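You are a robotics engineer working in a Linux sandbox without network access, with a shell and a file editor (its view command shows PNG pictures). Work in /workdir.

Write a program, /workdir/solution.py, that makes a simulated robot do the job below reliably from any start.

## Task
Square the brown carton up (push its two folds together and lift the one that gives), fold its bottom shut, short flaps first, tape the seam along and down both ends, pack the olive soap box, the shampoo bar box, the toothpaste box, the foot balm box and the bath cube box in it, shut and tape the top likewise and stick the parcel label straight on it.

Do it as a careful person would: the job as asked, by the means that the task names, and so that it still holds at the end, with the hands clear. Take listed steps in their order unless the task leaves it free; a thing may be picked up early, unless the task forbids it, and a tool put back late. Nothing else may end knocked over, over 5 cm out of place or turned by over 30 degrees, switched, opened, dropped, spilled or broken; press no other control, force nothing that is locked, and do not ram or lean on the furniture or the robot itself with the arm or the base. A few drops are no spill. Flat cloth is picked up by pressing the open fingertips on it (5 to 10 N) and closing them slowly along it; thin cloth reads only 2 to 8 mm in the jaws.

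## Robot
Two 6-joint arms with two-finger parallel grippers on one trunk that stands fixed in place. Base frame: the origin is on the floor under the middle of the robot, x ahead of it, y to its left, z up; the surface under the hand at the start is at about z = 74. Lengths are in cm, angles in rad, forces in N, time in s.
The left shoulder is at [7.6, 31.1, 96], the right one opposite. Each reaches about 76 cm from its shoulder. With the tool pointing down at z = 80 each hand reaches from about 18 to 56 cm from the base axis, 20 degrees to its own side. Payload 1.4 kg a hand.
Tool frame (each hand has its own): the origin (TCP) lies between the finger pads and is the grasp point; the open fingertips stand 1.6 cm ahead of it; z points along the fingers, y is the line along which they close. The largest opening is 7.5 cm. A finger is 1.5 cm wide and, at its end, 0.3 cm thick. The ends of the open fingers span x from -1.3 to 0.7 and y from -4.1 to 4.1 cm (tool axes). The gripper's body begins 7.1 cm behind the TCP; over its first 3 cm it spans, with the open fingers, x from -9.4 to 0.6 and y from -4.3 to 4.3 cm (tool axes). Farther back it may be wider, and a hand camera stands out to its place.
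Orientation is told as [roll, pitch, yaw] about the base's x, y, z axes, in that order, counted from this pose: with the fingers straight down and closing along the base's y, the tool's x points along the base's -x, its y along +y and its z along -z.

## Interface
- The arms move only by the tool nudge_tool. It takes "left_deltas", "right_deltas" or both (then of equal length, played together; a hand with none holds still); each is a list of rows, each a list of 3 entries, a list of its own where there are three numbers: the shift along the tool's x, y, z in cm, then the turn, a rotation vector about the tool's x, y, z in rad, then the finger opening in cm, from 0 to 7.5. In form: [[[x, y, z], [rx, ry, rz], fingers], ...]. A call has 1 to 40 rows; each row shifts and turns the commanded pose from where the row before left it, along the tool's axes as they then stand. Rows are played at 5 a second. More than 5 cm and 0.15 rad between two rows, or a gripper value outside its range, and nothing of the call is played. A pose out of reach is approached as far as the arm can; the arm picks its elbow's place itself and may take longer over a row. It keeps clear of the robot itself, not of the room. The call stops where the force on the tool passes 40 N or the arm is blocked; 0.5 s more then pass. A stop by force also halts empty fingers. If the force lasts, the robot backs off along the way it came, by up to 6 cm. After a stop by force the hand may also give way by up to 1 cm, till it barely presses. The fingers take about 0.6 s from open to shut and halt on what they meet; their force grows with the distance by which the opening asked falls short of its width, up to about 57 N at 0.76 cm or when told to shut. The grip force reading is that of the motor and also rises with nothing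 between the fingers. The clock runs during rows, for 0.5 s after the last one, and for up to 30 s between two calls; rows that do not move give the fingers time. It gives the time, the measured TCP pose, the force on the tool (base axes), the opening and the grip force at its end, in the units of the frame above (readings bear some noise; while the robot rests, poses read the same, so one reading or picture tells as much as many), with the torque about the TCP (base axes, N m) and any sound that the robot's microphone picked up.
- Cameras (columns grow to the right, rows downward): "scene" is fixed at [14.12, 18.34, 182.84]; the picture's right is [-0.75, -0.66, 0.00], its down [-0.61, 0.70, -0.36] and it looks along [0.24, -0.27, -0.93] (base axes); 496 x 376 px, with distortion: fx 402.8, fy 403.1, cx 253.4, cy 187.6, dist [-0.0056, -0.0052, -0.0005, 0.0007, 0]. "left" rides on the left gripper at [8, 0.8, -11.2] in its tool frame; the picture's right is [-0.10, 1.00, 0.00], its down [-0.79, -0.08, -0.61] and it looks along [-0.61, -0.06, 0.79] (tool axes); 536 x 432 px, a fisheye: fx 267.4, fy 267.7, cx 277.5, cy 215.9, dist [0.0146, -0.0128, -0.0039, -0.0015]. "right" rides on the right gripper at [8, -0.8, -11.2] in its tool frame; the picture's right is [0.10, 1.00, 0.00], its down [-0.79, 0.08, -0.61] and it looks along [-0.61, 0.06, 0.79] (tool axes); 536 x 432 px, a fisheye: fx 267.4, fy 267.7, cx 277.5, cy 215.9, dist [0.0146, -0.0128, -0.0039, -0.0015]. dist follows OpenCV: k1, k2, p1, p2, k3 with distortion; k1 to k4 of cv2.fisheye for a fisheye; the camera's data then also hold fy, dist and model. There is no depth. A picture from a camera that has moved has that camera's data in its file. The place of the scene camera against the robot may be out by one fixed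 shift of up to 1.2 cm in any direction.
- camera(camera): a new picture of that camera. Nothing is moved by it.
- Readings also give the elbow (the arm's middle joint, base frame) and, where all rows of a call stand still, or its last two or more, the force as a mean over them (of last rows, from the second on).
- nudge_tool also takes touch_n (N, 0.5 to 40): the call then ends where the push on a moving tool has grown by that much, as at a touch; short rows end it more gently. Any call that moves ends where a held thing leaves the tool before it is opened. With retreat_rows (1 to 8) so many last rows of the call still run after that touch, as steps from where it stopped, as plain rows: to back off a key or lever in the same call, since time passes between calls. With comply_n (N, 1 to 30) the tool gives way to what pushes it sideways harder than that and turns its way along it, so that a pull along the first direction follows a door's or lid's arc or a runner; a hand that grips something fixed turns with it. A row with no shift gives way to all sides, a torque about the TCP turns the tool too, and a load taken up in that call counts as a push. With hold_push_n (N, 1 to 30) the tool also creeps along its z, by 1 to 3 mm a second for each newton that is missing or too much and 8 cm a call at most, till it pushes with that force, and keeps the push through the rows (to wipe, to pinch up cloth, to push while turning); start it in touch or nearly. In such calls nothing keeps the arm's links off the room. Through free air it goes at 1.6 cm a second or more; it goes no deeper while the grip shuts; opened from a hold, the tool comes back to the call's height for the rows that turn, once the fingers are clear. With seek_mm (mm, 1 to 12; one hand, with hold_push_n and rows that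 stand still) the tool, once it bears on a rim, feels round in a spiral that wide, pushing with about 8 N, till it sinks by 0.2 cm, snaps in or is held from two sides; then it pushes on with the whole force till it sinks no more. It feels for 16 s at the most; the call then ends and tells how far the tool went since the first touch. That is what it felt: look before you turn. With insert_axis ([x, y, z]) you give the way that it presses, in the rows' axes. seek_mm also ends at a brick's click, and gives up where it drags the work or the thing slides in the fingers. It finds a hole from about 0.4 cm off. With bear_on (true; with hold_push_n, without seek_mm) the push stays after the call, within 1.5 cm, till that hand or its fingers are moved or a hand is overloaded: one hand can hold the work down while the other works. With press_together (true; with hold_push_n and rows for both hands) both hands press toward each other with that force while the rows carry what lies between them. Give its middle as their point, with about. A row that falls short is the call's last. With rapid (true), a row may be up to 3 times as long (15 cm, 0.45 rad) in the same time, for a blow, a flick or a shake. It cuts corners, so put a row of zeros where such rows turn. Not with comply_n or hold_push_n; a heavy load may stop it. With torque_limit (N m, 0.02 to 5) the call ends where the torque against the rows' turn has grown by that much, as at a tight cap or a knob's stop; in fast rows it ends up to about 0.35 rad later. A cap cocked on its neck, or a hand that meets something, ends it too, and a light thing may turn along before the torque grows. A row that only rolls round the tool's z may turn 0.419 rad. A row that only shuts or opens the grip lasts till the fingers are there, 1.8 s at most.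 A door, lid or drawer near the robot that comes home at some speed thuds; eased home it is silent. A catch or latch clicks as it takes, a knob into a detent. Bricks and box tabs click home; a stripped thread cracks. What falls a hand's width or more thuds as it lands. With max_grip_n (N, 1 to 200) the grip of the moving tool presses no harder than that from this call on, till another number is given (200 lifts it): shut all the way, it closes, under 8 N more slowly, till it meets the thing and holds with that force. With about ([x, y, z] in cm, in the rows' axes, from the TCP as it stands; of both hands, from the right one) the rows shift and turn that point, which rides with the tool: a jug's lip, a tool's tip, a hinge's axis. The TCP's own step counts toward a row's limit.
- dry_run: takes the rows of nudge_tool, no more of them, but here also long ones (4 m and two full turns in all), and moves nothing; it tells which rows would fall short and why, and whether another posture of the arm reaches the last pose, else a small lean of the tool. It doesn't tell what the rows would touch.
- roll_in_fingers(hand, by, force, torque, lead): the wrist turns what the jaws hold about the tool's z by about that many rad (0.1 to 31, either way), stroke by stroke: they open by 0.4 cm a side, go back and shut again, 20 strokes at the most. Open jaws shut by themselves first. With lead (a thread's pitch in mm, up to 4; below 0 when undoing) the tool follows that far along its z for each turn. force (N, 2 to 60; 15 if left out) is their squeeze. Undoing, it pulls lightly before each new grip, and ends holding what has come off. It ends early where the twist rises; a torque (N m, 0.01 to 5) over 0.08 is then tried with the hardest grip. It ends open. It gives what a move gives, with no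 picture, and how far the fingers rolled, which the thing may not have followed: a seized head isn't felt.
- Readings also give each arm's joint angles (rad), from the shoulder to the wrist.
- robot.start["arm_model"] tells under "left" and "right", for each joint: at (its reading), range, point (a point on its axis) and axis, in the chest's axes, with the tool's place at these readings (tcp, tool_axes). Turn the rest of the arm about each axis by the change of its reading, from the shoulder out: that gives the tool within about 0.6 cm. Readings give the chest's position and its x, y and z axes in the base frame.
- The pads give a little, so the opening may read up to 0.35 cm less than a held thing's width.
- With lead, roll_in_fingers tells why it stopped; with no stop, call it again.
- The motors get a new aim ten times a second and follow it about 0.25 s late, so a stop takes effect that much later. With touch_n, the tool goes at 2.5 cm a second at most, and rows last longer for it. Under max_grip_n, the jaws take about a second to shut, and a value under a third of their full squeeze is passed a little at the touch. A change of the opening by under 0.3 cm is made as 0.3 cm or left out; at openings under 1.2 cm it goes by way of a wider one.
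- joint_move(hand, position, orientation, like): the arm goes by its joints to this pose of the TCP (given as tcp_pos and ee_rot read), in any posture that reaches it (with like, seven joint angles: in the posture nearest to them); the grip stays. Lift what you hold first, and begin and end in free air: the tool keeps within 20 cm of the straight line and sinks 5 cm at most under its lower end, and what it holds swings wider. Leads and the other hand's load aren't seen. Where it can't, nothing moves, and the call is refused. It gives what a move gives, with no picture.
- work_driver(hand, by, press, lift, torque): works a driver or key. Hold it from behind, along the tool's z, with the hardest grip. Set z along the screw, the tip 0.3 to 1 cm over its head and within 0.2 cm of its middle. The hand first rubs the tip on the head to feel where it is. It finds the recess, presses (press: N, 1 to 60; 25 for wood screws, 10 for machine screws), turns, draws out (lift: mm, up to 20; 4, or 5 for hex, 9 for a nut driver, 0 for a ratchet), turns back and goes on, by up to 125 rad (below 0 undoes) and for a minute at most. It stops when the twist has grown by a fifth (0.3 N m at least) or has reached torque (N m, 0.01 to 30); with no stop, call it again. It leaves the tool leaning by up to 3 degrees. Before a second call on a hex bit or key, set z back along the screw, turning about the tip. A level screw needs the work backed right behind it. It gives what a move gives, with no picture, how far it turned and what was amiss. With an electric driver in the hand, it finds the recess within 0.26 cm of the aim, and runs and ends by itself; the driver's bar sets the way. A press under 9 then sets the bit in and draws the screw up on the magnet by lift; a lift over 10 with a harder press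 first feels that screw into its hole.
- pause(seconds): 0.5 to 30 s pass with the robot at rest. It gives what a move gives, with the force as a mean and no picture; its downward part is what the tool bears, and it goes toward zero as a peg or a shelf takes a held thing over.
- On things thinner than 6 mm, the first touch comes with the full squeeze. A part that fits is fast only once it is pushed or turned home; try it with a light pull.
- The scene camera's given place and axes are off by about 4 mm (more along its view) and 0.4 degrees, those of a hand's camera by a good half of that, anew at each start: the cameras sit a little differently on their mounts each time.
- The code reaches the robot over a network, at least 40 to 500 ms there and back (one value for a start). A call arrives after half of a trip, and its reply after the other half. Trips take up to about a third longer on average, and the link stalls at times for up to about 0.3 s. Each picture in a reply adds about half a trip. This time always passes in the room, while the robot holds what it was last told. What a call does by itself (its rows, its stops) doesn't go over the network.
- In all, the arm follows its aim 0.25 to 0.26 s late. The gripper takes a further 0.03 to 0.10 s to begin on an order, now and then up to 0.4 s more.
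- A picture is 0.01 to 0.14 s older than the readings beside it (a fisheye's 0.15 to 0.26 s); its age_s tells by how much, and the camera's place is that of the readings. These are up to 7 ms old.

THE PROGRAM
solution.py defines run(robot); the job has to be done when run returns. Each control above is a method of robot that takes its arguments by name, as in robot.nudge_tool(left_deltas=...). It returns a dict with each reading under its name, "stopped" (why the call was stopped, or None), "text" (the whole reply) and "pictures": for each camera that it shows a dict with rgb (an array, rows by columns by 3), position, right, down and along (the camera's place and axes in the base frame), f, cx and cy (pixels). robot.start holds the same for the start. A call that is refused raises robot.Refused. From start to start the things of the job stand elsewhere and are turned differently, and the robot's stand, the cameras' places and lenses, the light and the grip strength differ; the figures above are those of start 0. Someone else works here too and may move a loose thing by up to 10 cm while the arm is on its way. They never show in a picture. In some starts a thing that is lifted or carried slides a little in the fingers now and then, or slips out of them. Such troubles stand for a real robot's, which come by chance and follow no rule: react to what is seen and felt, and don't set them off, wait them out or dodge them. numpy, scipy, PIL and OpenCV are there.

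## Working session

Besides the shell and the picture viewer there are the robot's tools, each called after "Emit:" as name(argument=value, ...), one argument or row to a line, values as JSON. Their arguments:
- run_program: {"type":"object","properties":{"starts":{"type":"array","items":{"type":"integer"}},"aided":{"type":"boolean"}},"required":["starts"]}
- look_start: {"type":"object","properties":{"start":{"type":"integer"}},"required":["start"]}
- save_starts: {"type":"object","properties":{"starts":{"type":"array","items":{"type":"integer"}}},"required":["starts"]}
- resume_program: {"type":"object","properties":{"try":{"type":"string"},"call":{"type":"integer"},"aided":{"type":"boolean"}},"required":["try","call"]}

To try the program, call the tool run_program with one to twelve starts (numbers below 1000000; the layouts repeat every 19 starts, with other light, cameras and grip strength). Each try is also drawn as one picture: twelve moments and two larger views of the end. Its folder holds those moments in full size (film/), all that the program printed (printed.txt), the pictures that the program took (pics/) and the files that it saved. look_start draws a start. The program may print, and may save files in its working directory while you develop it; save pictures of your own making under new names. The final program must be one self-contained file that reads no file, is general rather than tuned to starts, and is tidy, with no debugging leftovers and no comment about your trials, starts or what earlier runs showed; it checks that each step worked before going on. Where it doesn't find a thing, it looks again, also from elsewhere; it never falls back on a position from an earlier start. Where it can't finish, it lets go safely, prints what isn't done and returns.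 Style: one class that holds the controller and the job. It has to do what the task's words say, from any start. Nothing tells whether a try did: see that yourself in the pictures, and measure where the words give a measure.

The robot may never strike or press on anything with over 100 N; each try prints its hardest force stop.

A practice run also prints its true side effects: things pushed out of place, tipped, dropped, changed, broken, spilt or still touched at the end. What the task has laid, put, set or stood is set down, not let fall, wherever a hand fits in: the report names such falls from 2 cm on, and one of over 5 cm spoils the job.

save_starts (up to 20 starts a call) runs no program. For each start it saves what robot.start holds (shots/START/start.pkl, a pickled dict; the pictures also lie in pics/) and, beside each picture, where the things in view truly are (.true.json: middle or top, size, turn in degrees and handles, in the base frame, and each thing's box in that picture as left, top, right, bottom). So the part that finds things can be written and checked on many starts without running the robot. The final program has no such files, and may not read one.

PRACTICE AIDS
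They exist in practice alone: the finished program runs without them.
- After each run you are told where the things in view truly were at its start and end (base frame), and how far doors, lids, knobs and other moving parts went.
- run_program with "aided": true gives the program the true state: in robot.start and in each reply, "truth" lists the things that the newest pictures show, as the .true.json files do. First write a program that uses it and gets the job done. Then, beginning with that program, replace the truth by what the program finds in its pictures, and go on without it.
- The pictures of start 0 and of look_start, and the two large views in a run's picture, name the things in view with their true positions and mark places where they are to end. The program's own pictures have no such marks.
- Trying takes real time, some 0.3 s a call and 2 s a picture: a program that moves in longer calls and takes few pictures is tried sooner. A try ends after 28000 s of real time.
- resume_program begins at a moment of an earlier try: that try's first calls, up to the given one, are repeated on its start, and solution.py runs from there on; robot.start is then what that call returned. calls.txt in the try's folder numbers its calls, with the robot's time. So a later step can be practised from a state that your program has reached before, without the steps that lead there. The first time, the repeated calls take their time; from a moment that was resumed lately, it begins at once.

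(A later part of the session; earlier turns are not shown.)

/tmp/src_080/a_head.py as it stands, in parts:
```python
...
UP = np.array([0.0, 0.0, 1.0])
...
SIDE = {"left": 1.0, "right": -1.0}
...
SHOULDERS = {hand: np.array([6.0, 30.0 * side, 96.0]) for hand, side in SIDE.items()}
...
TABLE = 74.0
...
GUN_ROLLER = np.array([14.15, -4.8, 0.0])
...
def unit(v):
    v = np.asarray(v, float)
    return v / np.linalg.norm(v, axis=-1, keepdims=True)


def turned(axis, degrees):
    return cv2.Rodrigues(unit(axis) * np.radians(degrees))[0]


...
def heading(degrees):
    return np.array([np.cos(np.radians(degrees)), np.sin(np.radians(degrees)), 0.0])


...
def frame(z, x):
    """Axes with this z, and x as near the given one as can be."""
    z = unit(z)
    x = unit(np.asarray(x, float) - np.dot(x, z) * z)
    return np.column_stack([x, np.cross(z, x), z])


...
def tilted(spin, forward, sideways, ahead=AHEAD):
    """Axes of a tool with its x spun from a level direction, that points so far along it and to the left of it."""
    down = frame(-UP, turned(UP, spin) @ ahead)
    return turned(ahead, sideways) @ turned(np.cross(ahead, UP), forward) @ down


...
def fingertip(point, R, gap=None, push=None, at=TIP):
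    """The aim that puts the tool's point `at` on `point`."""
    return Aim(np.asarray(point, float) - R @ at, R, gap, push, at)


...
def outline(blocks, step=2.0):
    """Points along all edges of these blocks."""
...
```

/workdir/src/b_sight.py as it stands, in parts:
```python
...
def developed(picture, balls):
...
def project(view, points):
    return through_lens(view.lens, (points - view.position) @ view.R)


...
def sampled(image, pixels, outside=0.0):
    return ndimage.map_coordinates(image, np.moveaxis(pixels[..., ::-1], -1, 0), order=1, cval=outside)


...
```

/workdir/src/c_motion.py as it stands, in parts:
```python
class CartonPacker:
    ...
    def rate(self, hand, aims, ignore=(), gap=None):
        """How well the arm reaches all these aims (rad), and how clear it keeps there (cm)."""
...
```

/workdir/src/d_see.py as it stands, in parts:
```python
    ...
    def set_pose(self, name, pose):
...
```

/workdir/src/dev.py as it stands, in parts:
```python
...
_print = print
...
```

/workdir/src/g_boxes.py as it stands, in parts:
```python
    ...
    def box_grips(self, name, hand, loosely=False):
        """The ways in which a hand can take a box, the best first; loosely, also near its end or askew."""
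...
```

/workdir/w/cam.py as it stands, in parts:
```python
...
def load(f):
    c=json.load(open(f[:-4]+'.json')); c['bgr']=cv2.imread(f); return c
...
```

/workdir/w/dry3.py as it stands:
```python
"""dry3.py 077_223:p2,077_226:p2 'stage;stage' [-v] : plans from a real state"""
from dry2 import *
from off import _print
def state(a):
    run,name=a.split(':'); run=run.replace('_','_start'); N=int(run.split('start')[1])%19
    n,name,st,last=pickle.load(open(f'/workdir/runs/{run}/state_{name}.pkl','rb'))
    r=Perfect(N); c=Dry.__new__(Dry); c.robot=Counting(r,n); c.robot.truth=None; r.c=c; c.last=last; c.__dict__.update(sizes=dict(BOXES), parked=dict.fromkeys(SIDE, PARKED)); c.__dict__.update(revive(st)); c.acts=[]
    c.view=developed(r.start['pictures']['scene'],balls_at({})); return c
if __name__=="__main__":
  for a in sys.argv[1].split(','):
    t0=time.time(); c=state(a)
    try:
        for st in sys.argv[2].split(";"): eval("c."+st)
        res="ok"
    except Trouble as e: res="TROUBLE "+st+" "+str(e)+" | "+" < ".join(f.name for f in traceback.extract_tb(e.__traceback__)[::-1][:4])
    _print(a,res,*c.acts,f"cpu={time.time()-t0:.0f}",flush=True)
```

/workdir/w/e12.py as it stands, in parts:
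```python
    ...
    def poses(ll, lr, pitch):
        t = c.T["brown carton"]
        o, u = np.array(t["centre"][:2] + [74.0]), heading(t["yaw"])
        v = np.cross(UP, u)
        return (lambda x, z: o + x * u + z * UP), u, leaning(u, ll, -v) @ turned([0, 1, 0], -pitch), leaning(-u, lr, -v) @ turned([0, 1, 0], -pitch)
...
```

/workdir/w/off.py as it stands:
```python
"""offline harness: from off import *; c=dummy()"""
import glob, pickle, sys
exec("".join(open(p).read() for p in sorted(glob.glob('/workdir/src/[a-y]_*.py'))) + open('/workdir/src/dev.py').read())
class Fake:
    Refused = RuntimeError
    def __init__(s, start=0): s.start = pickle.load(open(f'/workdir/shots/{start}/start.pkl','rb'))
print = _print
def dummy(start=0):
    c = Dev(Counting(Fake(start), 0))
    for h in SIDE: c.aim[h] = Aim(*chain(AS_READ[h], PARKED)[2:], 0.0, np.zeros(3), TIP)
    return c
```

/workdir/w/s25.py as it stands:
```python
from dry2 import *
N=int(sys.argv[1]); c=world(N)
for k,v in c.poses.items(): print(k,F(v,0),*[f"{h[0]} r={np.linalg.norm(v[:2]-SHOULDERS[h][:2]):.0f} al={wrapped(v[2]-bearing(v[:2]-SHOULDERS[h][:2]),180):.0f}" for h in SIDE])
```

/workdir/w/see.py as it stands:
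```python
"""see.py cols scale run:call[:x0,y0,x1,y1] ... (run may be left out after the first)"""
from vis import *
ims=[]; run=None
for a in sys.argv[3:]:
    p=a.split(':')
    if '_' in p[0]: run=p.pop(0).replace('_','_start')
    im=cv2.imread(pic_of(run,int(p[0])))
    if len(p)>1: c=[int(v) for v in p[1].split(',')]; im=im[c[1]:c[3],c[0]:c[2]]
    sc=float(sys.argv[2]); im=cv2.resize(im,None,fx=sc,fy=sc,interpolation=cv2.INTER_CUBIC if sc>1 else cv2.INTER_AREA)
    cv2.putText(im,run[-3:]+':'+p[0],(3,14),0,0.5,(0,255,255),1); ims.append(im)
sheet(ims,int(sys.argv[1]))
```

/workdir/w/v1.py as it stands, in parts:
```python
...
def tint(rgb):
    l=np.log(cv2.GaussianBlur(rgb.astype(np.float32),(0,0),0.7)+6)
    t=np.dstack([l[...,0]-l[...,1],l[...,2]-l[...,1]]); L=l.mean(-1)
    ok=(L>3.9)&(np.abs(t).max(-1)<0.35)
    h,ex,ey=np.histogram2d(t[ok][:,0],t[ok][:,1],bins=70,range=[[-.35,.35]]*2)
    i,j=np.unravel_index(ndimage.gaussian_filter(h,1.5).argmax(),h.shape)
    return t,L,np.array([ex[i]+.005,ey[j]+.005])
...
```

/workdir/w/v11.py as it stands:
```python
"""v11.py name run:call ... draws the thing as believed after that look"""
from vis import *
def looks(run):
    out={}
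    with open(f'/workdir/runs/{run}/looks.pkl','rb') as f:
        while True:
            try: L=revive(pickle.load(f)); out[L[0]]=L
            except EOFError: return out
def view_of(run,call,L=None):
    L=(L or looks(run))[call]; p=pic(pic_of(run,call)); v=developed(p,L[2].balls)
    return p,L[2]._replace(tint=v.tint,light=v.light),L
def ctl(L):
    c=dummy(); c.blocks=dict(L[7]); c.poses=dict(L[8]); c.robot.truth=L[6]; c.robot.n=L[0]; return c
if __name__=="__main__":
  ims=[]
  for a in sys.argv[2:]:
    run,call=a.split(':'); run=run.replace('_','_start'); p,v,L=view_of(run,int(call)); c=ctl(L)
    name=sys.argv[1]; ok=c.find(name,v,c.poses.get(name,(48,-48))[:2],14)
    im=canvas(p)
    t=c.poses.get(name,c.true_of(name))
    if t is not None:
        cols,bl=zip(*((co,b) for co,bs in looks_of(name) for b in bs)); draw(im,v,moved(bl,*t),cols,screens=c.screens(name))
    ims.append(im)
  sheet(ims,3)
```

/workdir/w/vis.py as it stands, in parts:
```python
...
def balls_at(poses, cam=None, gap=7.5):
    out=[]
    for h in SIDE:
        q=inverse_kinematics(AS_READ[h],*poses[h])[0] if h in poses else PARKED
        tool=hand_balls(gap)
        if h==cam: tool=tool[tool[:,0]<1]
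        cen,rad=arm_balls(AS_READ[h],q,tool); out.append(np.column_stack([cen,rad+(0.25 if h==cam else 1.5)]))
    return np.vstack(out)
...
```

```bash
cd /workdir/w; grep -n "def look" -A14 ../src/dev.py | head -30; cat > /tmp/t2.py <<'EOF'
from v11 import *
from off import _print
import glob,re,os
for f in sorted(glob.glob('/workdir/runs/086_start*'))+sorted(glob.glob('/workdir/runs/080_start*')):
    run=os.path.basename(f); Ls=looks(run)
    for n,L in Ls.items():
        T={t['name']:t for t in L[6] or []}
        g=T.get('blue tape gun')
        if g and g['centre'][2]>85: _print(run,n,L[1],g, )
    break
EOF
PYTHONPATH=.:$PYTHONPATH python3 /tmp/t2.py; python3 - <<'EOF'
import sys; sys.path.insert(0,'/workdir/w')
from v11 import *
from off import _print
for n,L in looks('086_start318').items():
    g={t['name']:t for t in L[6] or []}.get('blue tape gun')
    if g and g['centre'][2]>85: _print(n,L[1],g,L[3],L[4])
EOF
```

```text
133:    def look(self, camera):
134-        view = super().look(camera)
135-        with open("looks.pkl", "ab") as f:
136-            pickle.dump(plain((self.robot.n, camera, view._replace(tint=None, light=None), {h: self.read_joints(h) for h in SIDE}, self.arms, None, self.robot.truth, self.blocks, self.poses, self.held)), f)
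137-        return view
138-
139-    def true_of(self, name):
140-        T = {t["name"].replace("brown carton ", ""): t for t in self.robot.truth or []}
141-        t = T.get({"gun": "blue tape gun", "feeder": "parcel label", "label": "parcel label", "flat": "brown carton"}.get(name, name))
142-        if t:
143-            return np.array([*(np.array(t["centre"]) + 8 * heading(t["yaw"]) * (name == "flat"))[:2], t["yaw"] + 90 * (name in ("feeder", "label"))])
144-
145-    def off(self, name, pose):
146-        t = self.true_of(name)
147-        if t is None:
198 scene {'name': 'blue tape gun', 'centre': [56.3, -16.0, 110.5], 'size': [30.7, 12.5, 5.8], 'yaw': -36.0, 'tilt': 89, 'foot_top_z': [94.4, 126.5], 'handles': [[53.7, -14.4, 119.5]]} {'left': array([0.91867505, 0.30708167, 1.28899941, 1.06658963, 1.73515925,
       0.33608428]), 'right': array([ 0.09786945,  0.4238757 ,  0.96090387,  0.80860357,  0.72152199,
       -0.58339323])} {'left': Arm(side=1.0, shoulder=array([ 6.28135771, 29.87023194, 96.36219272]), offsets=array([ 0.00368391,  0.01008471,  0.00995332, -0.02613428,  0.03317243,
        0.03081272]), eye=array([-0.04313812,  0.11949196, -0.08628326])), 'right': Arm(side=-1.0, shoulder=array([  5.41391947, -29.76298667,  96.43846652]), offsets=array([-0.00201223, -0.0109694 ,  0.02057447, -0.06899124,  0.01941321,
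       -0.00551184]), eye=array([ 0.16596445,  0.08661123, -0.32058118]))}
443 scene {'name': 'blue tape gun', 'centre': [57.1, -16.5, 102.3], 'size': [30.7, 12.5, 5.8], 'yaw': -15.0, 'tilt': 92, 'foot_top_z': [86.2, 118.5], 'handles': [[54.3, -15.3, 111.4]]} {'left': array([0.9125009 , 0.30872288, 1.60760536, 0.73572222, 1.71390367,
       0.29924639]), 'right': array([ 0.0912281 ,  0.34318114,  1.40900544,  0.42175163,  0.74341071,
       -0.564566  ])} {'left': Arm(side=1.0, shoulder=array([ 6.28135771, 29.87023194, 96.36219272]), offsets=array([ 0.00368391,  0.01008471,  0.00995332, -0.02613428,  0.03317243,
        0.03081272]), eye=array([-0.04313812,  0.11949196, -0.08628326])), 'right': Arm(side=-1.0, shoulder=array([  5.41391947, -29.76298667,  96.43846652]), offsets=array([-0.00201223, -0.0109694 ,  0.02057447, -0.06899124,  0.01941321,
       -0.00551184]), eye=array([ 0.16596445,  0.08661123, -0.32058118]))}
527 scene {'name': 'blue tape gun', 'centre': [57.0, -16.2, 101.6], 'size': [30.7, 12.5, 5.8], 'yaw': 3.0, 'tilt': 95, 'foot_top_z': [85.4, 117.8], 'handles': [[54.1, -15.4, 110.6]]} {'left': array([0.90968395, 0.30455813, 1.6077932 , 0.73694017, 1.71085333,
       0.28500969]), 'right': array([ 0.09167899,  0.3456322 ,  1.41719926,  0.42199905,  0.74487857,
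       -0.55850571])} {'left': Arm(side=1.0, shoulder=array([ 6.28135771, 29.87023194, 96.36219272]), offsets=array([ 0.00368391,  0.01008471,  0.00995332, -0.02613428,  0.03317243,
        0.03081272]), eye=array([-0.04313812,  0.11949196, -0.08628326])), 'right': Arm(side=-1.0, shoulder=array([  5.41391947, -29.76298667,  96.43846652]), offsets=array([-0.00201223, -0.0109694 ,  0.02057447, -0.06899124,  0.01941321,
       -0.00551184]), eye=array([ 0.16596445,  0.08661123, -0.32058118]))}
628 scene {'name': 'blue tape gun', 'centre': [57.0, -16.6, 102.7], 'size': [30.7, 12.5, 5.8], 'yaw': -35.0, 'tilt': 89, 'foot_top_z': [86.6, 118.8], 'handles': [[54.5, -15.0, 111.7]]} {'left': array([0.91327369, 0.31071792, 1.61604853, 0.73080672, 1.713953  ,
       0.28679567]), 'right': array([ 0.0914385 ,  0.3501931 ,  1.39659066,  0.42866838,  0.74483289,
       -0.55829081])} {'left': Arm(side=1.0, shoulder=array([ 6.28135771, 29.87023194, 96.36219272]), offsets=array([ 0.00368391,  0.01008471,  0.00995332, -0.02613428,  0.03317243,
        0.03081272]), eye=array([-0.04313812,  0.11949196, -0.08628326])), 'right': Arm(side=-1.0, shoulder=array([  5.41391947, -29.76298667,  96.43846652]), offsets=array([-0.00201223, -0.0109694 ,  0.02057447, -0.06899124,  0.01941321,
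       -0.00551184]), eye=array([ 0.16596445,  0.08661123, -0.32058118]))}
```

```bash
cd /workdir/w; cat > /tmp/t2.py <<'EOF'
from v11 import *
from off import _print
import glob,re,os
for f in sorted(glob.glob('/workdir/runs/086_start*'))+sorted(glob.glob('/workdir/runs/080_start*')):
    run=os.path.basename(f); Ls=looks(run); out=[]; cart=None
    for n,L in Ls.items():
        T={t['name']:t for t in L[6] or []}
        g=T.get('blue tape gun'); cart=T.get('brown carton') or cart
        if g and g['centre'][2]>85 and 'handles' in g:
            B=L[7]['carton'][0]; d=B.R[:,0]*np.sign(B.R[1,0]); nn=np.cross(d,UP)
            v=unit(np.array(g['centre'])-g['handles'][0]); R=frame(-nn-(-nn@v)*v,v)@turned(UP,-9.9)
            p=np.array(g['centre'])+R@GUN_ROLLER
            tc=np.array(cart['centre']); u=heading(cart['yaw']); w=np.cross(UP,u)
            mid=min((tc+s*8.17*w for s in (1,-1)),key=lambda m:np.linalg.norm((m-B.centre)[:2]))
            dt=u*np.sign(u@d); nt=np.cross(dt,UP)
            # roller offset, moved along the believed seam to the middle
            off=(p+16.5*d-mid)@nt
            out.append(f"{n}: tilt {g['tilt']} off {off:.1f} (bel {(p-B.centre)@nn:.1f})")
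    _print(run[-3:],' | '.join(out))
EOF
PYTHONPATH=.:$PYTHONPATH python3 /tmp/t2.py
```

```text
302 
303 187: tilt 86 off -0.2 (bel -1.0) | 418: tilt 86 off -0.6 (bel -1.5)
305 196: tilt 87 off 0.0 (bel -0.4) | 451: tilt 90 off 0.3 (bel -0.2)
309 
311 185: tilt 87 off -0.4 (bel 0.1)
312 188: tilt 87 off 0.2 (bel 0.7) | 452: tilt 86 off -0.6 (bel -0.1)
314 201: tilt 87 off 0.3 (bel 0.6) | 431: tilt 87 off 0.6 (bel 0.8)
315 161: tilt 87 off -0.3 (bel 0.4) | 393: tilt 86 off 0.1 (bel 0.6)
316 172: tilt 87 off 0.3 (bel -0.5) | 401: tilt 87 off 0.6 (bel -0.1)
317 
318 198: tilt 89 off 0.3 (bel 0.2) | 443: tilt 92 off 1.5 (bel 1.3) | 527: tilt 95 off 2.2 (bel 2.0) | 628: tilt 89 off 0.7 (bel 0.4)
366 180: tilt 86 off -0.2 (bel 0.7) | 414: tilt 86 off 0.0 (bel 0.9)
229 225: tilt 90 off 0.7 (bel 1.0)
230 162: tilt 87 off 0.2 (bel 0.2) | 424: tilt 87 off -0.0 (bel -0.0)
231 158: tilt 87 off 0.3 (bel -0.6) | 388: tilt 87 off 0.5 (bel -0.5)
232 181: tilt 86 off 0.1 (bel 0.3)
233 185: tilt 87 off -0.4 (bel -0.7) | 460: tilt 87 off 0.0 (bel -0.4)
235 183: tilt 86 off -0.1 (bel -0.2) | 416: tilt 86 off 0.3 (bel 0.3)
236 217: tilt 87 off -0.1 (bel -0.6)
238 
239 
240 180: tilt 87 off 0.2 (bel -0.2)
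242 
246 
```

```bash
cd /workdir; ls runs/059_start17/pics | grep left | head -30; grep -n "TRUE roller\|R[0-9]" runs/059_start17/log.txt | head -20 | cut -c1-150; ls runs/068_start17/pics | grep left | tail
```

```text
091_left.json
091_left.png
094_left.json
094_left.png
098_left.json
098_left.png
106_left.json
106_left.png
113_left.json
113_left.png
120_left.json
120_left.png
328_left.json
328_left.png
333_left.json
333_left.png
341_left.json
341_left.png
347_left.json
347_left.png
355_left.json
355_left.pnggrep: runs/059_start17/log.txt: No such file or directory
```

```bash
cd /workdir/w; ls ../runs/068_start17/pics | grep left.png | tr '\n' ' '; python3 see.py 3 1 059_17:91 94 98
```

```text
328_left.png 333_left.png 341_left.png 347_left.png 355_left.png Traceback (most recent call last):
  File "/workdir/w/see.py", line 7, in <module>
    im=cv2.imread(pic_of(run,int(p[0])))
                  ~~~~~~^^^^^^^^^^^^^^^
  File "/workdir/w/vis.py", line 38, in pic_of
    return dict(zip(cams[::-1],files[::-1]))[call]
           ~~~~~~~~~~~~~~~~~~~~~~~~~~~~~~~~~^^^^^^
KeyError: 91
```

```bash
cd /workdir/w; python3 -c "
import cv2,numpy as np
cv2.imwrite('m.png',np.hstack([cv2.imread(f'../runs/059_start17/pics/{n}_left.png') for n in ('091','094','098')]))"
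```

```text
(no output)
```

View /workdir/w/m.png

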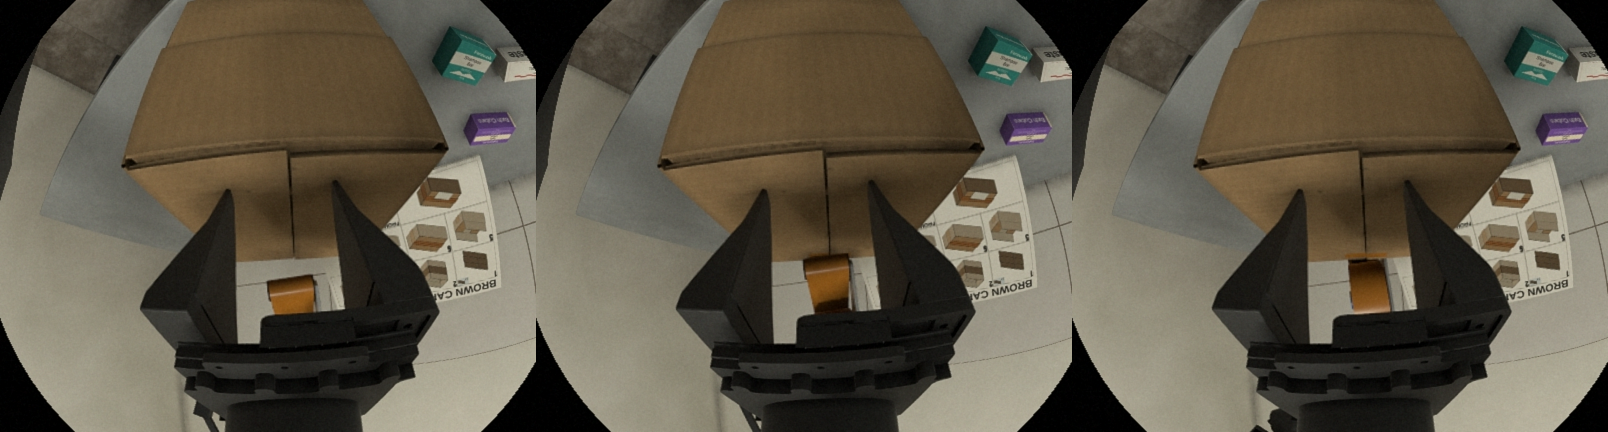

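```bash
cd /workdir; sed -n 20,72p src/c_motion.py; sed -n '/^40[0-9]/p;/^41[0-2]/p' runs/086_start312/calls.txt | cut -c1-260; grep -h "STOP" runs/08[06]_start*/log.txt | cut -c1-200 | sed 's/\[[0-9]*\]//; s/row [0-9]*//' | sort | uniq -c | sort -rn | head -20
```

```text
    # ---------------------------------------------------------------- moving the arms

    def read_joints(self, hand):
        R = Rotation.from_euler("xyz", self.last[hand + "_ee_rot"]).as_matrix() @ TOOL_DOWN
        return inverse_kinematics(AS_READ[hand], np.array(self.last[hand + "_tcp_pos"], float), R)[0]

    def pose(self, hand):
        """The tool's pose, as far as it is known."""
        return chain(self.arms[hand], self.read_joints(hand))[2:]

    def point(self, hand, at=TIP):
        p, R = self.pose(hand)
        return p + R @ at

    def opening(self, hand):
        return float(self.last[hand + "_finger_gap"])

    def take_up(self, hand, gap):
        """Go on from where the hand stands."""
        self.aim[hand] = Aim(*self.pose(hand), gap, np.zeros(3), TIP)
        self.sent[hand] = self.command(hand, self.aim[hand])

    def command(self, hand, aim):
        """The pose to ask for, so that the soft joints give the aim under its push and the held weight."""
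        arm, load, torque = self.arms[hand], self.held[hand], np.zeros(6)
        q = inverse_kinematics(arm, aim.p, aim.R)[0]
        if aim.push is not None and np.any(aim.push):
            torque += joint_torques(arm, q, aim.p + aim.R @ (TIP if aim.at is None else aim.at), aim.push)
        if load:
            torque += joint_torques(arm, q, aim.p + aim.R @ load.centre, load.weight * UP)
        if torque.any():
            torque *= min(1.0, MOST_LEAD / max(np.linalg.norm(chain(arm, q + torque / STIFFNESS)[2] - aim.p), 1.0))
        return chain(AS_READ[hand], q + torque / STIFFNESS)[2:]

    def felt(self, hand, at=TIP):
        """The force that the tool puts on things at its point `at`, from how far the joints have given."""
        arm, load, q, (p, R) = self.arms[hand], self.held[hand], self.read_joints(hand), self.pose(hand)
        torque = (inverse_kinematics(AS_READ[hand], *self.sent[hand])[0] - q) * STIFFNESS
        if load:
            torque -= joint_torques(arm, q, p + R @ load.centre, load.weight * UP)
        trust = 1 / np.array([50.0, 50.0, 50.0, 8.0, 8.0, 8.0])
        levers = joint_torques(arm, q, p + R @ at, np.eye(3))
        return np.linalg.lstsq(levers * trust[:, None], torque * trust, rcond=None)[0]

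    def completed(self, hand, path):
        """The path from the present aim on, with what each aim leaves open filled in."""
        full = [self.aim[hand]]
        for aim in [path] if isinstance(path, Aim) else path:
            before = full[-1]
            full.append(Aim(before.p if aim.p is None else np.asarray(aim.p, float),
                            before.R if aim.R is None else aim.R,
                            before.gap if aim.gap is None else aim.gap,
                            np.zeros(3) if aim.push is None else np.asarray(aim.push, float),
400 908.9 s nudge_tool
401 910.1 s nudge_tool
402 912.7 s nudge_tool
403 914.5 s nudge_tool
404 916.5 s nudge_tool
405 921.7 s nudge_tool
406 923.0 s nudge_tool
407 924.4 s nudge_tool
408 925.9 s nudge_tool
409 927.3 s nudge_tool
410 928.8 s nudge_tool
411 930.2 s nudge_tool
412 935.4 s nudge_tool
      2    ## STOP stopped in  (left hand): the arm was blocked; the commanded pose is now the measured one in fold_down<shut_long_flaps<fold_shut
      2    ## STOP stopped in  (left hand): the arm was blocked (hand on something outside); the commanded pose is now the measured one in fold_down<shut_long_flaps<fold_shut
      1    ## STOP stopped in  (right hand): the force on the tool passed its limit at 42 N (the readings are from after the stop); the commanded pose is now the measured one in lead_by_flaps<swing_
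```

```bash
cd /workdir; awk '/^== tape1/,/^== turn/' runs/086_start311/log.txt | grep "top \|SEE\|TROUBLE\|T2" | cut -c1-220 | head -24; cat w/v20.py; grep -n "def dbg_carton" -A22 src/dev.py
```

```text
   choose stop the carton's foot [(-0.42, 'right', (60, 50, 0))]
  T240 slid wall=89 bbf=91 ftf=1 lbf=97 ltf=-1 rbf=99 rtf=1 ([40.9, -6.6, 87.1], -32.0, 90) 
  T241 tilted wall=89 bbf=91 fbf=90 ftf=1 lbf=97 rbf=99 rtf=1 ([38.7, -10.1, 86.3], -33.0, 69) 
  T244 over wall=89 bbf=91 fbf=90 lbf=96 rbf=98 ([35.1, -15.6, 80.7], -33.0, 31) 
  T245 down wall=89 bbf=91 fbf=90 lbf=95 ltf=-1 rbf=98 ([36.4, -13.5, 74.2], -33.0, 0) 
      top 0 (0.00 0.00)
      top 1 (0.00 0.00)
      top 0 (0.01 0.00)
      top -1 (0.00 0.00)
   SEE[248] (38.4 -10.2 79.3) yaw -34 sh 90 fl (14 -13 -6 -25) agree 0.96 sup 0.72 (0.92 1.12 0.68 0.92) | err (-2.5 -3.6) yaw -1.4 sh -0.0  [36.4, -13.5, 74.2] | exp (-4.8 -8.4) 3 0
"""replay see_carton with tumbled hypotheses, each as the expected one: v20.py run:call,call"""
from v13 import *
import off
off.print=lambda *a: None
for a in sys.argv[1:]:
    run,calls=a.split(':'); run=run.replace('_','_start'); Ls=looks(run); Cs=cartons(run)
    for call in map(int,calls.split(',')):
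        p,v,L=view_of(run,call,Ls); c=ctl(L); E=Cs[call][2]; c.look=lambda cam:v; c.park=lambda *a:None
        if E.flaps[0]>30: E=E._replace(R=E.R*[1,-1,-1],shear=90.,shut=True,flaps=(0,0,0,0))
        res=[]
        for k,e in enumerate([E,*tumbled(E)]):
            c.carton=e; c.table=np.float32([[[40,0]]]); out=[]
            c.dbg_carton=lambda view,E,t,s,ag,sc: out.append(f"{F(t.centre[:2],0)} z{F(t.R[:,2],0)} {max(sc):.2f}/{len(sc)}")
            try: c.see_carton(*tumbled(e))
            except Trouble as x: out.append("FAIL")
            res+=out
        print(run[-3:],call,*res,sep=" | ",flush=True)
163:    def dbg_carton(self, view, E, t, support, agree, scores):
164-        true = None
165-        try:
166-            true = self.true_carton(t)
167-            err = f"err {F((t.centre - true.centre)[:2])} yaw {wrapped(bearing(t.R[:, 0]) - bearing(true.R[:, 0]), 180):.1f} sh {t.shear - true.shear:.1f} {self.flap_angles()}"
168-        except Exception as e:
169-            err = repr(e)
170-        print(f"   SEE[{self.robot.n}] {F(t.centre)} yaw {bearing(t.R[:, 0]):.0f} sh {t.shear:.0f} fl {F(t.flaps, 0)} agree {agree:.2f} sup {support:.2f} {F(scores, 2)} | {err} | exp {F((E.centre - t.centre)[:2])} {wrapped(bearing(E.R[:, 0]) - bearing(t.R[:, 0]), 180):.0f} {E.shear - t.shear:.0f}")
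171-        with open("cartons.pkl", "ab") as f:
172-            pickle.dump(plain((self.robot.n, view._replace(tint=None, light=None), E, t, true, self.blocks)), f)
173-
174-    def dbg_label(self, what):
175-        top, d, n = self.seam()
176-        self.robot.camera(camera="scene" if what in ("over", "pressed", "left") else "right")
177-        t = [t for t in self.robot.truth or [] if t["name"] == "parcel label"]
178-        print("     L", self.robot.n, what, [(F([(x["centre"] - top) @ v for v in (d, n, UP)]), round(wrapped(x["yaw"] + 90 - bearing(d), 180)), x["tilt"], x["foot_top_z"]) for x in t], self.opening("right"), F(self.felt("right")), self.last["stopped"] or "", *re.findall("heard.*", self.last["text"]))
179-
180-    def dbg_trouble(self, e):
181-        print("!! TROUBLE", self.stage, self.robot.n, e, "|", self.last["stopped"], "|", " < ".join(f.name for f in traceback.extract_tb(e.__traceback__)[::-1][:4]))
182-        _print("trouble", self.stage, self.robot.n, e)
183-
184-    def dbg_packed(self):
185-        self.truth("packed", "left"); self.true_boxes()
```

```bash
cd /workdir/w; python3 see.py 2 1.6 086_311:248:100,60,400,300 086_309:3:60,40,440,330
```

```text
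(no output)
```

View /workdir/w/m.png

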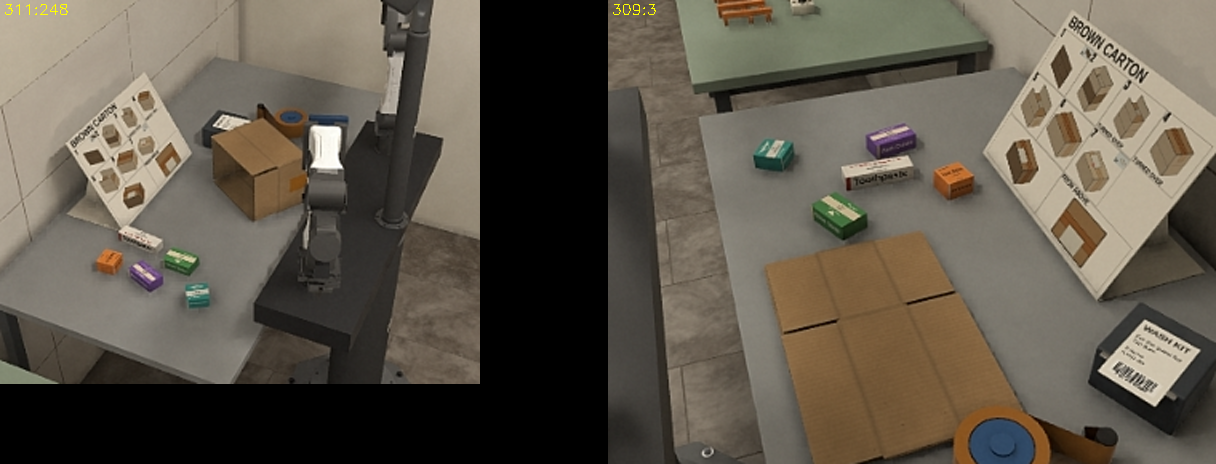

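```bash
cd /workdir/w; cat > /tmp/t3.py <<'EOF'
from vis import *
from off import _print
out=[]
for N in [*range(19),*range(300,380)]:
    p=pickle.load(open(f'/workdir/shots/{N}/start.pkl','rb'))['pictures']['scene']; v=developed(p,balls_at({}))
    g=np.array([(x,y,TABLE) for x in range(24,66) for y in range(-55,41)]); px=project(v,g); ok=(px>2).all(1)&(px<[490,372]).all(1); px=px[ok]
    t=np.stack([sampled(v.tint[...,k],px) for k in (0,1)],1); l=sampled(v.light,px)
    H,a,b=np.histogram2d(*t.T,bins=60,range=[[-.3,.3]]*2); i,j=np.unravel_index(ndimage.gaussian_filter(H,1.5).argmax(),H.shape); m=np.array([a[i],b[j]])+.005
    gr=np.abs(t-m).max(1)<.04
    if np.abs(m).max()>0.02 or abs(np.median(l[gr]))>0.1: _print(N,np.round(m,2),round(float(np.median(l[gr])),2),round(gr.mean(),2),np.round(v.position))
    out.append([*m,np.median(l[gr]),gr.mean()])
_print(np.round(np.percentile(out,[0,5,50,95,100],axis=0),3))
EOF
PYTHONPATH=.:$PYTHONPATH python3 /tmp/t3.py; ls; 
```

```text
5 [-0.01  0.  ] 0.1 0.57 [ 27. -31. 187.]
10 [0. 0.] -0.13 0.59 [ 34.  21. 177.]
11 [0. 0.] -0.12 0.68 [  5.  36. 212.]
18 [ 0.   -0.01] 0.13 0.75 [ 15.  -7. 187.]
304 [-0.01  0.  ] 0.12 0.59 [ -6. -13. 213.]
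311 [-0.02  0.05] -0.37 0.66 [-38. 166. 224.]
328 [-0.01  0.  ] 0.13 0.58 [ 24. -14. 188.]
338 [-0.01  0.  ] 0.12 0.56 [ 33.   4. 185.]
346 [-0.01  0.  ] 0.1 0.64 [ -6.   8. 216.]
376 [-0.01 -0.01] 0.22 0.57 [ 14. -13. 184.]
[[-0.025 -0.005 -0.372  0.47 ]
 [-0.005 -0.005 -0.092  0.522]
 [-0.005 -0.005 -0.003  0.633]
 [ 0.005  0.005  0.105  0.728]
 [ 0.005  0.045  0.22   0.771]]
all0.png
all1.png
base.py
board.png
c1.py
c2.py
c3.py
c4.py
c5.py
cam.py
dev.py
dry.py
dry2.py
dry3.py
e1.py
e10.py
e11.py
e12.py
e13.py
e14.py
e15.py
e16.py
e17.py
e18.py
e19.py
e2.py
e20.py
e21.py
e22.py
e23.py
e24.py
e25.py
e26.py
e27.py
e28.py
e29.py
e3.py
e30.py
e31.py
e32.py
e33.py
e34.py
e35.py
e36.py
e37.py
e38.py
e39.py
e4.py
e40.py
e41.py
e42.py
e43.py
e44.py
e5.py
e6.py
e7.py
e8.py
e9.py
ed.py
err.pkl
err2.pkl
gun.py
kin.py
lg.sh
look.py
m.png
m1.png
m2.png
mont.py
off.py
p1.py
p2.py
p3.py
p4.py
p5.py
p6.py
p7.py
p8.py
par.sh
plan.png
r0.png
r1.py
rect.png
s0.png
s1.py
s10.py
s11.py
s12.py
s13.py
s14.py
s15.py
s16.py
s17.py
s2.py
s20.py
s21.py
s22.py
s23.py
s24.py
s25.py
s3.py
s4.py
s5.py
s6.py
s7.py
s8.py
s9.py
see.py
src_ctx9
src_old
t1.py
t2.py
t3.py
t4.py
t5.py
t6.py
t7.py
v1.py
v10.py
v11.py
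v12.py
v13.py
v14.py
v15.py
v16.py
v17.py
v18.py
v19.py
v2.out
v2.py
v20.py
v21.py
v3.py
v4.py
v5.py
v6.py
v7.py
v8.py
v9.py
vis.py
```

```bash
cd /workdir/w; head -c 1500 v21.py; echo; head -c 300 v19.py; echo; cat ed.py; grep -n "def withdraw\|def take_up\|def play\|def park" ../src/dev.py
```

```text
from v13 import *
import glob, off
R={}
for run in sorted(glob.glob('/workdir/runs/077_start*')):
    run=os.path.basename(run); Ls=looks(run)
    try: Cs=cartons(run)
    except FileNotFoundError: continue
    for call,C in Cs.items():
        if call not in Ls: continue
        p,v,L=view_of(run,call,Ls); t=C[3]; E=C[2]
        if min(E.flaps)>80: kind="taped?"; t=t._replace(flaps=(90,)*4)
        elif max(E.flaps)>30: continue
        else: kind=("U" if t.R[2,2]>.5 else "L")+"s"*t.shut
        off.print=lambda *a: R.setdefault(kind,[]).append(a[2][1:-1].replace("0.",".")+(f"@{run[-3:]}:{call}" if kind=="taped?" else ""))
        CartonPacker.top_agrees(v,t)
for k,v in R.items(): print(k,len(v),", ".join(sorted(set(v))))

"""shading of inner / upper outer faces for the fitted cartons"""
from v13 import *
import glob
for run in sorted(glob.glob('/workdir/runs/077_start*')):
    run=os.path.basename(run); Ls=looks(run)
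    try: Cs=cartons(run)
    except FileNotFoundError: continue
    out=[]
    for call,C in Cs.items
def sub(p, old, new, count=1):
    p='/workdir/src/'+p; s=open(p).read(); assert old in s, (p, old[:70]); open(p,'w').write(s.replace(old,new,count))
def cut(p, a, b, new=""):
    p='/workdir/src/'+p; s=open(p).read(); i=s.index(a); j=s.index(b,i) if b else len(s); open(p,'w').write(s[:i]+new+s[j:])
43:    def play(self, rows, options):
```

```bash
cd /workdir; awk '/^== survey/,0' runs/086_start317/log.txt | grep -v "s\] \(leaf\|feeder\|gun\|flat\|olive\|shamp\|tooth\|foot\)" | cut -c1-220 | head -50; cd w; python3 s25.py 13 2>/dev/null | head -12
```

```text
== survey call 50 t=114
   cpu 27
   choose move the tape gun [(-0.0, 'right', (20, -1))]
   find[52h] gun 0.00/0.88/(-0.2) (55 -52 8) err (1.1 0.4 0.6)
  T55 gun wall=2  ([44.2, -6.5, 74.2], -82.0, 0) 
       r: e=(-0.0 -0.1 0.3) f=(0.8 0.0 -0.7) g=2.18 
   laid[62] gun (55 -52 27) err (1.6 0.7 1.1)
   choose move the toothpaste box [(-0.10, 'left', ((0, -20, 0, 0), ((46.0, 22.0, 75.5), 0), 180))]
   find[64h] toothpa 0.00/1.00/(-0.3) (44 17 162) err (-0.1 0.5 0.7)
  T66 picked toothpaste box wall=2  ([44.2, -6.5, 74.2], -82.0, 0) 
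       l: e=(-0.1 0.1 0.3) f=(0.6 -0.3 -1.5) g=3.51 
   laid[71] toothpa (46 22 169) err (-0.4 0.6 0.7)
   choose move the bath cube box [(-2.84, 'left', ((0, -55, 3.15, 15), ((43.0, 49.0, 75.5), 0), 180))]
   find[73h] bath cu 0.00/0.95/(-0.2) (67 2 108) err (0.5 0.4 0.3)
  T75 picked bath cube box wall=2  ([44.2, -6.5, 74.2], -82.0, 0) 
       l: e=(0.4 -0.3 1.5) f=(0.3 -0.2 -2.0) g=0.0 
!! TROUBLE room 75 the bath cube box is not in the fingers | None | pick < put_aside < fetch < clear_site
Trouble: the bath cube box is not in the fingers.
   find[82s] bath cu 0.00/0.92/(0.0) (68 3 103) err (0.2 0.8 1.5)
   choose move the foot balm box [(-1.12, 'right', ((2, -40, 0, 0), ((34.0, 13.0, 75.5), 30), 0))]
   find[84h] foot ba 0.77/0.92/(-0.2) (68 -16 37) err (1.3 1.3 1.9)
   !! near right -1.8 foot balm box in fingers<pick<put_aside
  T86 picked foot balm box wall=2  ([44.2, -6.5, 74.2], -82.0, 0) 
       r: e=(0.2 0.3 0.8) f=(1.5 0.4 -1.9) g=5.11 
   laid[91] foot ba (34 13 -1) err (0.9 0.4 0.7)
   choose move the foot balm box [(-0.03, 'left', ((1, -20, 0, 0), ((43.0, 49.0, 75.5), 0), 180))]
   find[94h] foot ba 0.73/1.00/(-0.5) (33 13 -2) err (-0.4 0.1 0.0)
  T96 picked foot balm box wall=2  ([44.2, -6.5, 74.2], -82.0, 0) 
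       l: e=(-0.4 0.2 -0.3) f=(0.8 -0.2 0.8) g=4.96 
   laid[101] foot ba (43 49 117) err (-0.3 1.0 0.2)
   pair slide the flat carton -0.33 {'left': (12, 180, 20, 0), 'right': (12, 180, 0, 0)} ['(0.47 0.91)', '(0.68 1.15)']
      still (1.00 0.00)
  T106 pressed wall=2  ([44.2, -6.5, 74.2], -82.0, 0) 
       l: e=(-1.3 1.0 0.1) f=(2.8 -2.1 -10.6) g=2.11 r: e=(-0.3 0.2 0.3) f=(0.4 -0.5 -8.3) g=2.15 
  T107 slid wall=2  ([46.4, -5.3, 74.2], -99.0, 0) 
       l: e=(-0.2 0.0 0.2) f=(2.7 0.6 -8.2) g=2.11 r: e=(0.6 -0.6 0.3) f=(-2.4 2.1 -8.3) g=1.89 
!! TROUBLE room 110 there is no way to reach the bath cube box | None | push_round < fetch < clear_site < make_room
Trouble: there is no way to reach the bath cube box.
   find[112s] bath cu 0.00/0.92/(-0.0) (68 3 103) err (0.3 0.8 0.6)
!! TROUBLE room 113 there is no way to reach the bath cube box | None | push_round < fetch < clear_site < make_room
Trouble: there is no way to reach the bath cube box.
   find[115s] bath cu 0.00/0.92/(-0.0) (68 3 103) err (0.3 0.8 0.6)
!! TROUBLE room 116 there is no way to reach the bath cube box | None | push_round < fetch < clear_site < make_room
Trouble: there is no way to reach the bath cube box.
   find[118s] bath cu 0.00/0.92/(-0.0) (68 3 103) err (0.3 0.8 0.7)
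!! TROUBLE room 119 there is no way to reach the bath cube box | None | push_round < fetch < clear_site < make_room
Trouble: there is no way to reach the bath cube box.
   (no truth for gun )
feeder (68 -33 -21) l r=89 al=24 r r=63 al=-18
gun (46 -47 10) l r=87 al=73 r r=43 al=33
flat (45 -14 -82) l r=59 al=-34 r r=42 al=76
olive soap box (49 33 -101) l r=43 al=75 r r=76 al=23
shampoo bar box (38 36 -175) l r=33 al=-5 r r=73 al=-59
toothpaste box (44 16 161) l r=41 al=1 r r=60 al=-69
foot balm box (67 -17 125) l r=77 al=-17 r r=62 al=-67
bath cube box (66 2 -72) l r=66 al=-47 r r=68 al=80
leaflet (74 1 -4) l r=74 al=19 r r=74 al=-29
```

```bash
cd /workdir/w; cat > /tmp/t4.py <<'EOF'
from dry3 import *
from off import _print
c=state("086_317:survey")
name="bath cube box"
c.set_pose("flat",(46.4-8*np.cos(np.radians(99))*0,-12,-99)); 
for n,p in (("foot balm box",(43,49,117)),("toothpaste box",(46,22,169)),(name,(67.6,3,103))): c.set_pose(n,p)
_print(c.poses["leaflet"])
box,pose=c.blocks[name][0],c.poses[name]
away=lambda hand: unit((box.centre - SHOULDERS[hand]) * [1, 1, 0])
def swing(hand, quarter, angle):
    end = turned(UP, 90 * quarter) @ box.R[:, 0]
    turn = angle * np.sign(np.cross(end, away(hand))[2])
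    way, length = np.sign(turn) * np.cross(UP, end), box.half[quarter % 2]
    return box.centre - 0.8 * length * end, 1.5 * length * end - box.half[1 - quarter % 2] * way, way, turn
for hand in SIDE:
  for q in (0,2):
    for a in (-50,-35,-20,20,35,50,65):
        pivot,spot,way,turn=swing(hand,q,a)
        c.set_pose(name, [*(pivot + turned(UP, turn) @ (box.centre - pivot))[:2], pose[2] + turn])
        room=c.room(outline(c.blocks[name]),(name,)); g=c.box_grips(name,hand,True); P=c.poses[name]
        c.set_pose(name,pose)
        best=[]
        for post in ([(s,l,w) for s in (90,180,270) for l in (40,50,60,70) for w in (-15,0,15)] if a>0 else [(s,l,0) for s in (180,90,270) for l in (35,45,55,60,65)]):
            R=tilted(*post,away(hand))
            steps = (((0, 3.5, 4), (0, 2.2, 0.2), (0, 0.1, 0.2), (0.5, 0.1, 0.2), (1, 0.1, 0.2), (1, 2, 0.5), (1, 3, 4)) if a > 0 else ((0, 0, 4), (0, 1.4, 2), (0, 1.4, 0.2), (0.5, 1.6, 0), (1, 1.6, 0), (1, 2, 2), (1, 2, 4)))
            aims=[fingertip(pivot + turned(UP, share * turn) @ (spot - off * way) + z * UP, R, 0.0) for share, off, z in steps]
            r=c.rate(hand,aims,(name,)); best.append((round(float(min(r[0],0.1)),2),round(float(r[1]),1),post))
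        _print(hand,q,a,np.round(P),'room %.1f'%room,'grips',[(round(float(s),1),o) for s,o,_ in g[:1]],max(best))
EOF
PYTHONPATH=.:$PYTHONPATH python3 /tmp/t4.py
```

```text
[74.23122564  0.94139628 -3.28273411]
left 0 -50 [ 65.   1. 153.] room 0.0 grips [(-0.6, (0, -50, 2.6, 0))] (0.1, 1.1, (270, 55, 0))
left 0 -35 [ 66.   2. 138.] room 0.0 grips [(-0.7, (0, -55, 2.6, 0))] (0.1, 1.4, (270, 60, 0))
left 0 -20 [ 67.   3. 123.] room 0.0 grips [(-1.3, (0, -55, 2.6, 15))] (0.1, 1.4, (270, 60, 0))
left 0 20 [69.  3. 83.] room 0.6 grips [] (0.1, 0.4, (270, 50, 0))
left 0 35 [70.  3. 68.] room -0.9 grips [] (0.1, 0.4, (270, 50, 0))
left 0 50 [70.  2. 53.] room -1.4 grips [] (0.1, 0.4, (270, 50, 0))
left 0 65 [71.  2. 38.] room -1.6 grips [] (0.1, 0.3, (270, 70, 0))
left 2 -50 [65.  4. 53.] room 0.0 grips [] (0.1, -0.2, (270, 65, 0))
left 2 -35 [66.  3. 68.] room 0.3 grips [] (0.1, -0.2, (270, 65, 0))
left 2 -20 [66.  3. 83.] room 2.0 grips [] (0.1, -0.2, (270, 65, 0))
left 2 20 [ 69.   3. 123.] room -0.8 grips [(-1.9, (0, -55, np.float64(3.15), 15))] (0.1, 1.2, (270, 50, 0))
left 2 35 [ 69.   4. 138.] room -1.6 grips [(-1.3, (0, -55, np.float64(3.15), 0))] (0.1, 0.9, (270, 60, 0))
left 2 50 [ 70.   5. 153.] room -1.6 grips [(-0.9, (0, -55, np.float64(3.15), 0))] (0.1, 0.9, (90, 60, 0))
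left 2 65 [ 70.   6. 168.] room -1.8 grips [(-0.9, (0, -55, np.float64(3.15), 0))] (0.1, -0.7, (270, 70, 15))
right 0 -50 [ 65.   1. 153.] room 0.0 grips [(-2.0, (0, -50, np.float64(3.15), 15))] (0.1, 0.9, (270, 55, 0))
right 0 -35 [ 66.   2. 138.] room 0.0 grips [] (0.1, 1.4, (270, 55, 0))
right 0 -20 [ 67.   3. 123.] room 0.0 grips [] (0.1, 1.4, (270, 55, 0))
right 0 20 [69.  3. 83.] room 0.6 grips [] (0.1, 0.4, (270, 50, 0))
right 0 35 [70.  3. 68.] room -0.9 grips [] (0.1, 0.4, (270, 50, 0))
right 0 50 [70.  2. 53.] room -1.4 grips [(-1.9, (2, -50, np.float64(3.15), -15))] (0.1, 0.4, (90, 50, 0))
right 0 65 [71.  2. 38.] room -1.6 grips [(-1.3, (2, -50, np.float64(3.15), 0))] (0.1, 0.3, (270, 60, 15))
right 2 -50 [65.  4. 53.] room 0.0 grips [(-0.8, (2, -50, 0, 0))] (0.1, 0.9, (270, 55, 0))
right 2 -35 [66.  3. 68.] room 0.3 grips [(-1.4, (2, -50, 2.6, -15))] (0.1, 0.9, (270, 55, 0))
right 2 -20 [66.  3. 83.] room 2.0 grips [] (0.1, 0.9, (270, 55, 0))
right 2 20 [ 69.   3. 123.] room -0.8 grips [] (0.1, 1.5, (270, 40, 15))
right 2 35 [ 69.   4. 138.] room -1.6 grips [] (0.1, 1.5, (270, 40, 15))
right 2 50 [ 70.   5. 153.] room -1.6 grips [] (0.1, 1.3, (90, 50, 0))
right 2 65 [ 70.   6. 168.] room -1.8 grips [] (0.1, 0.5, (90, 60, -15))
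```

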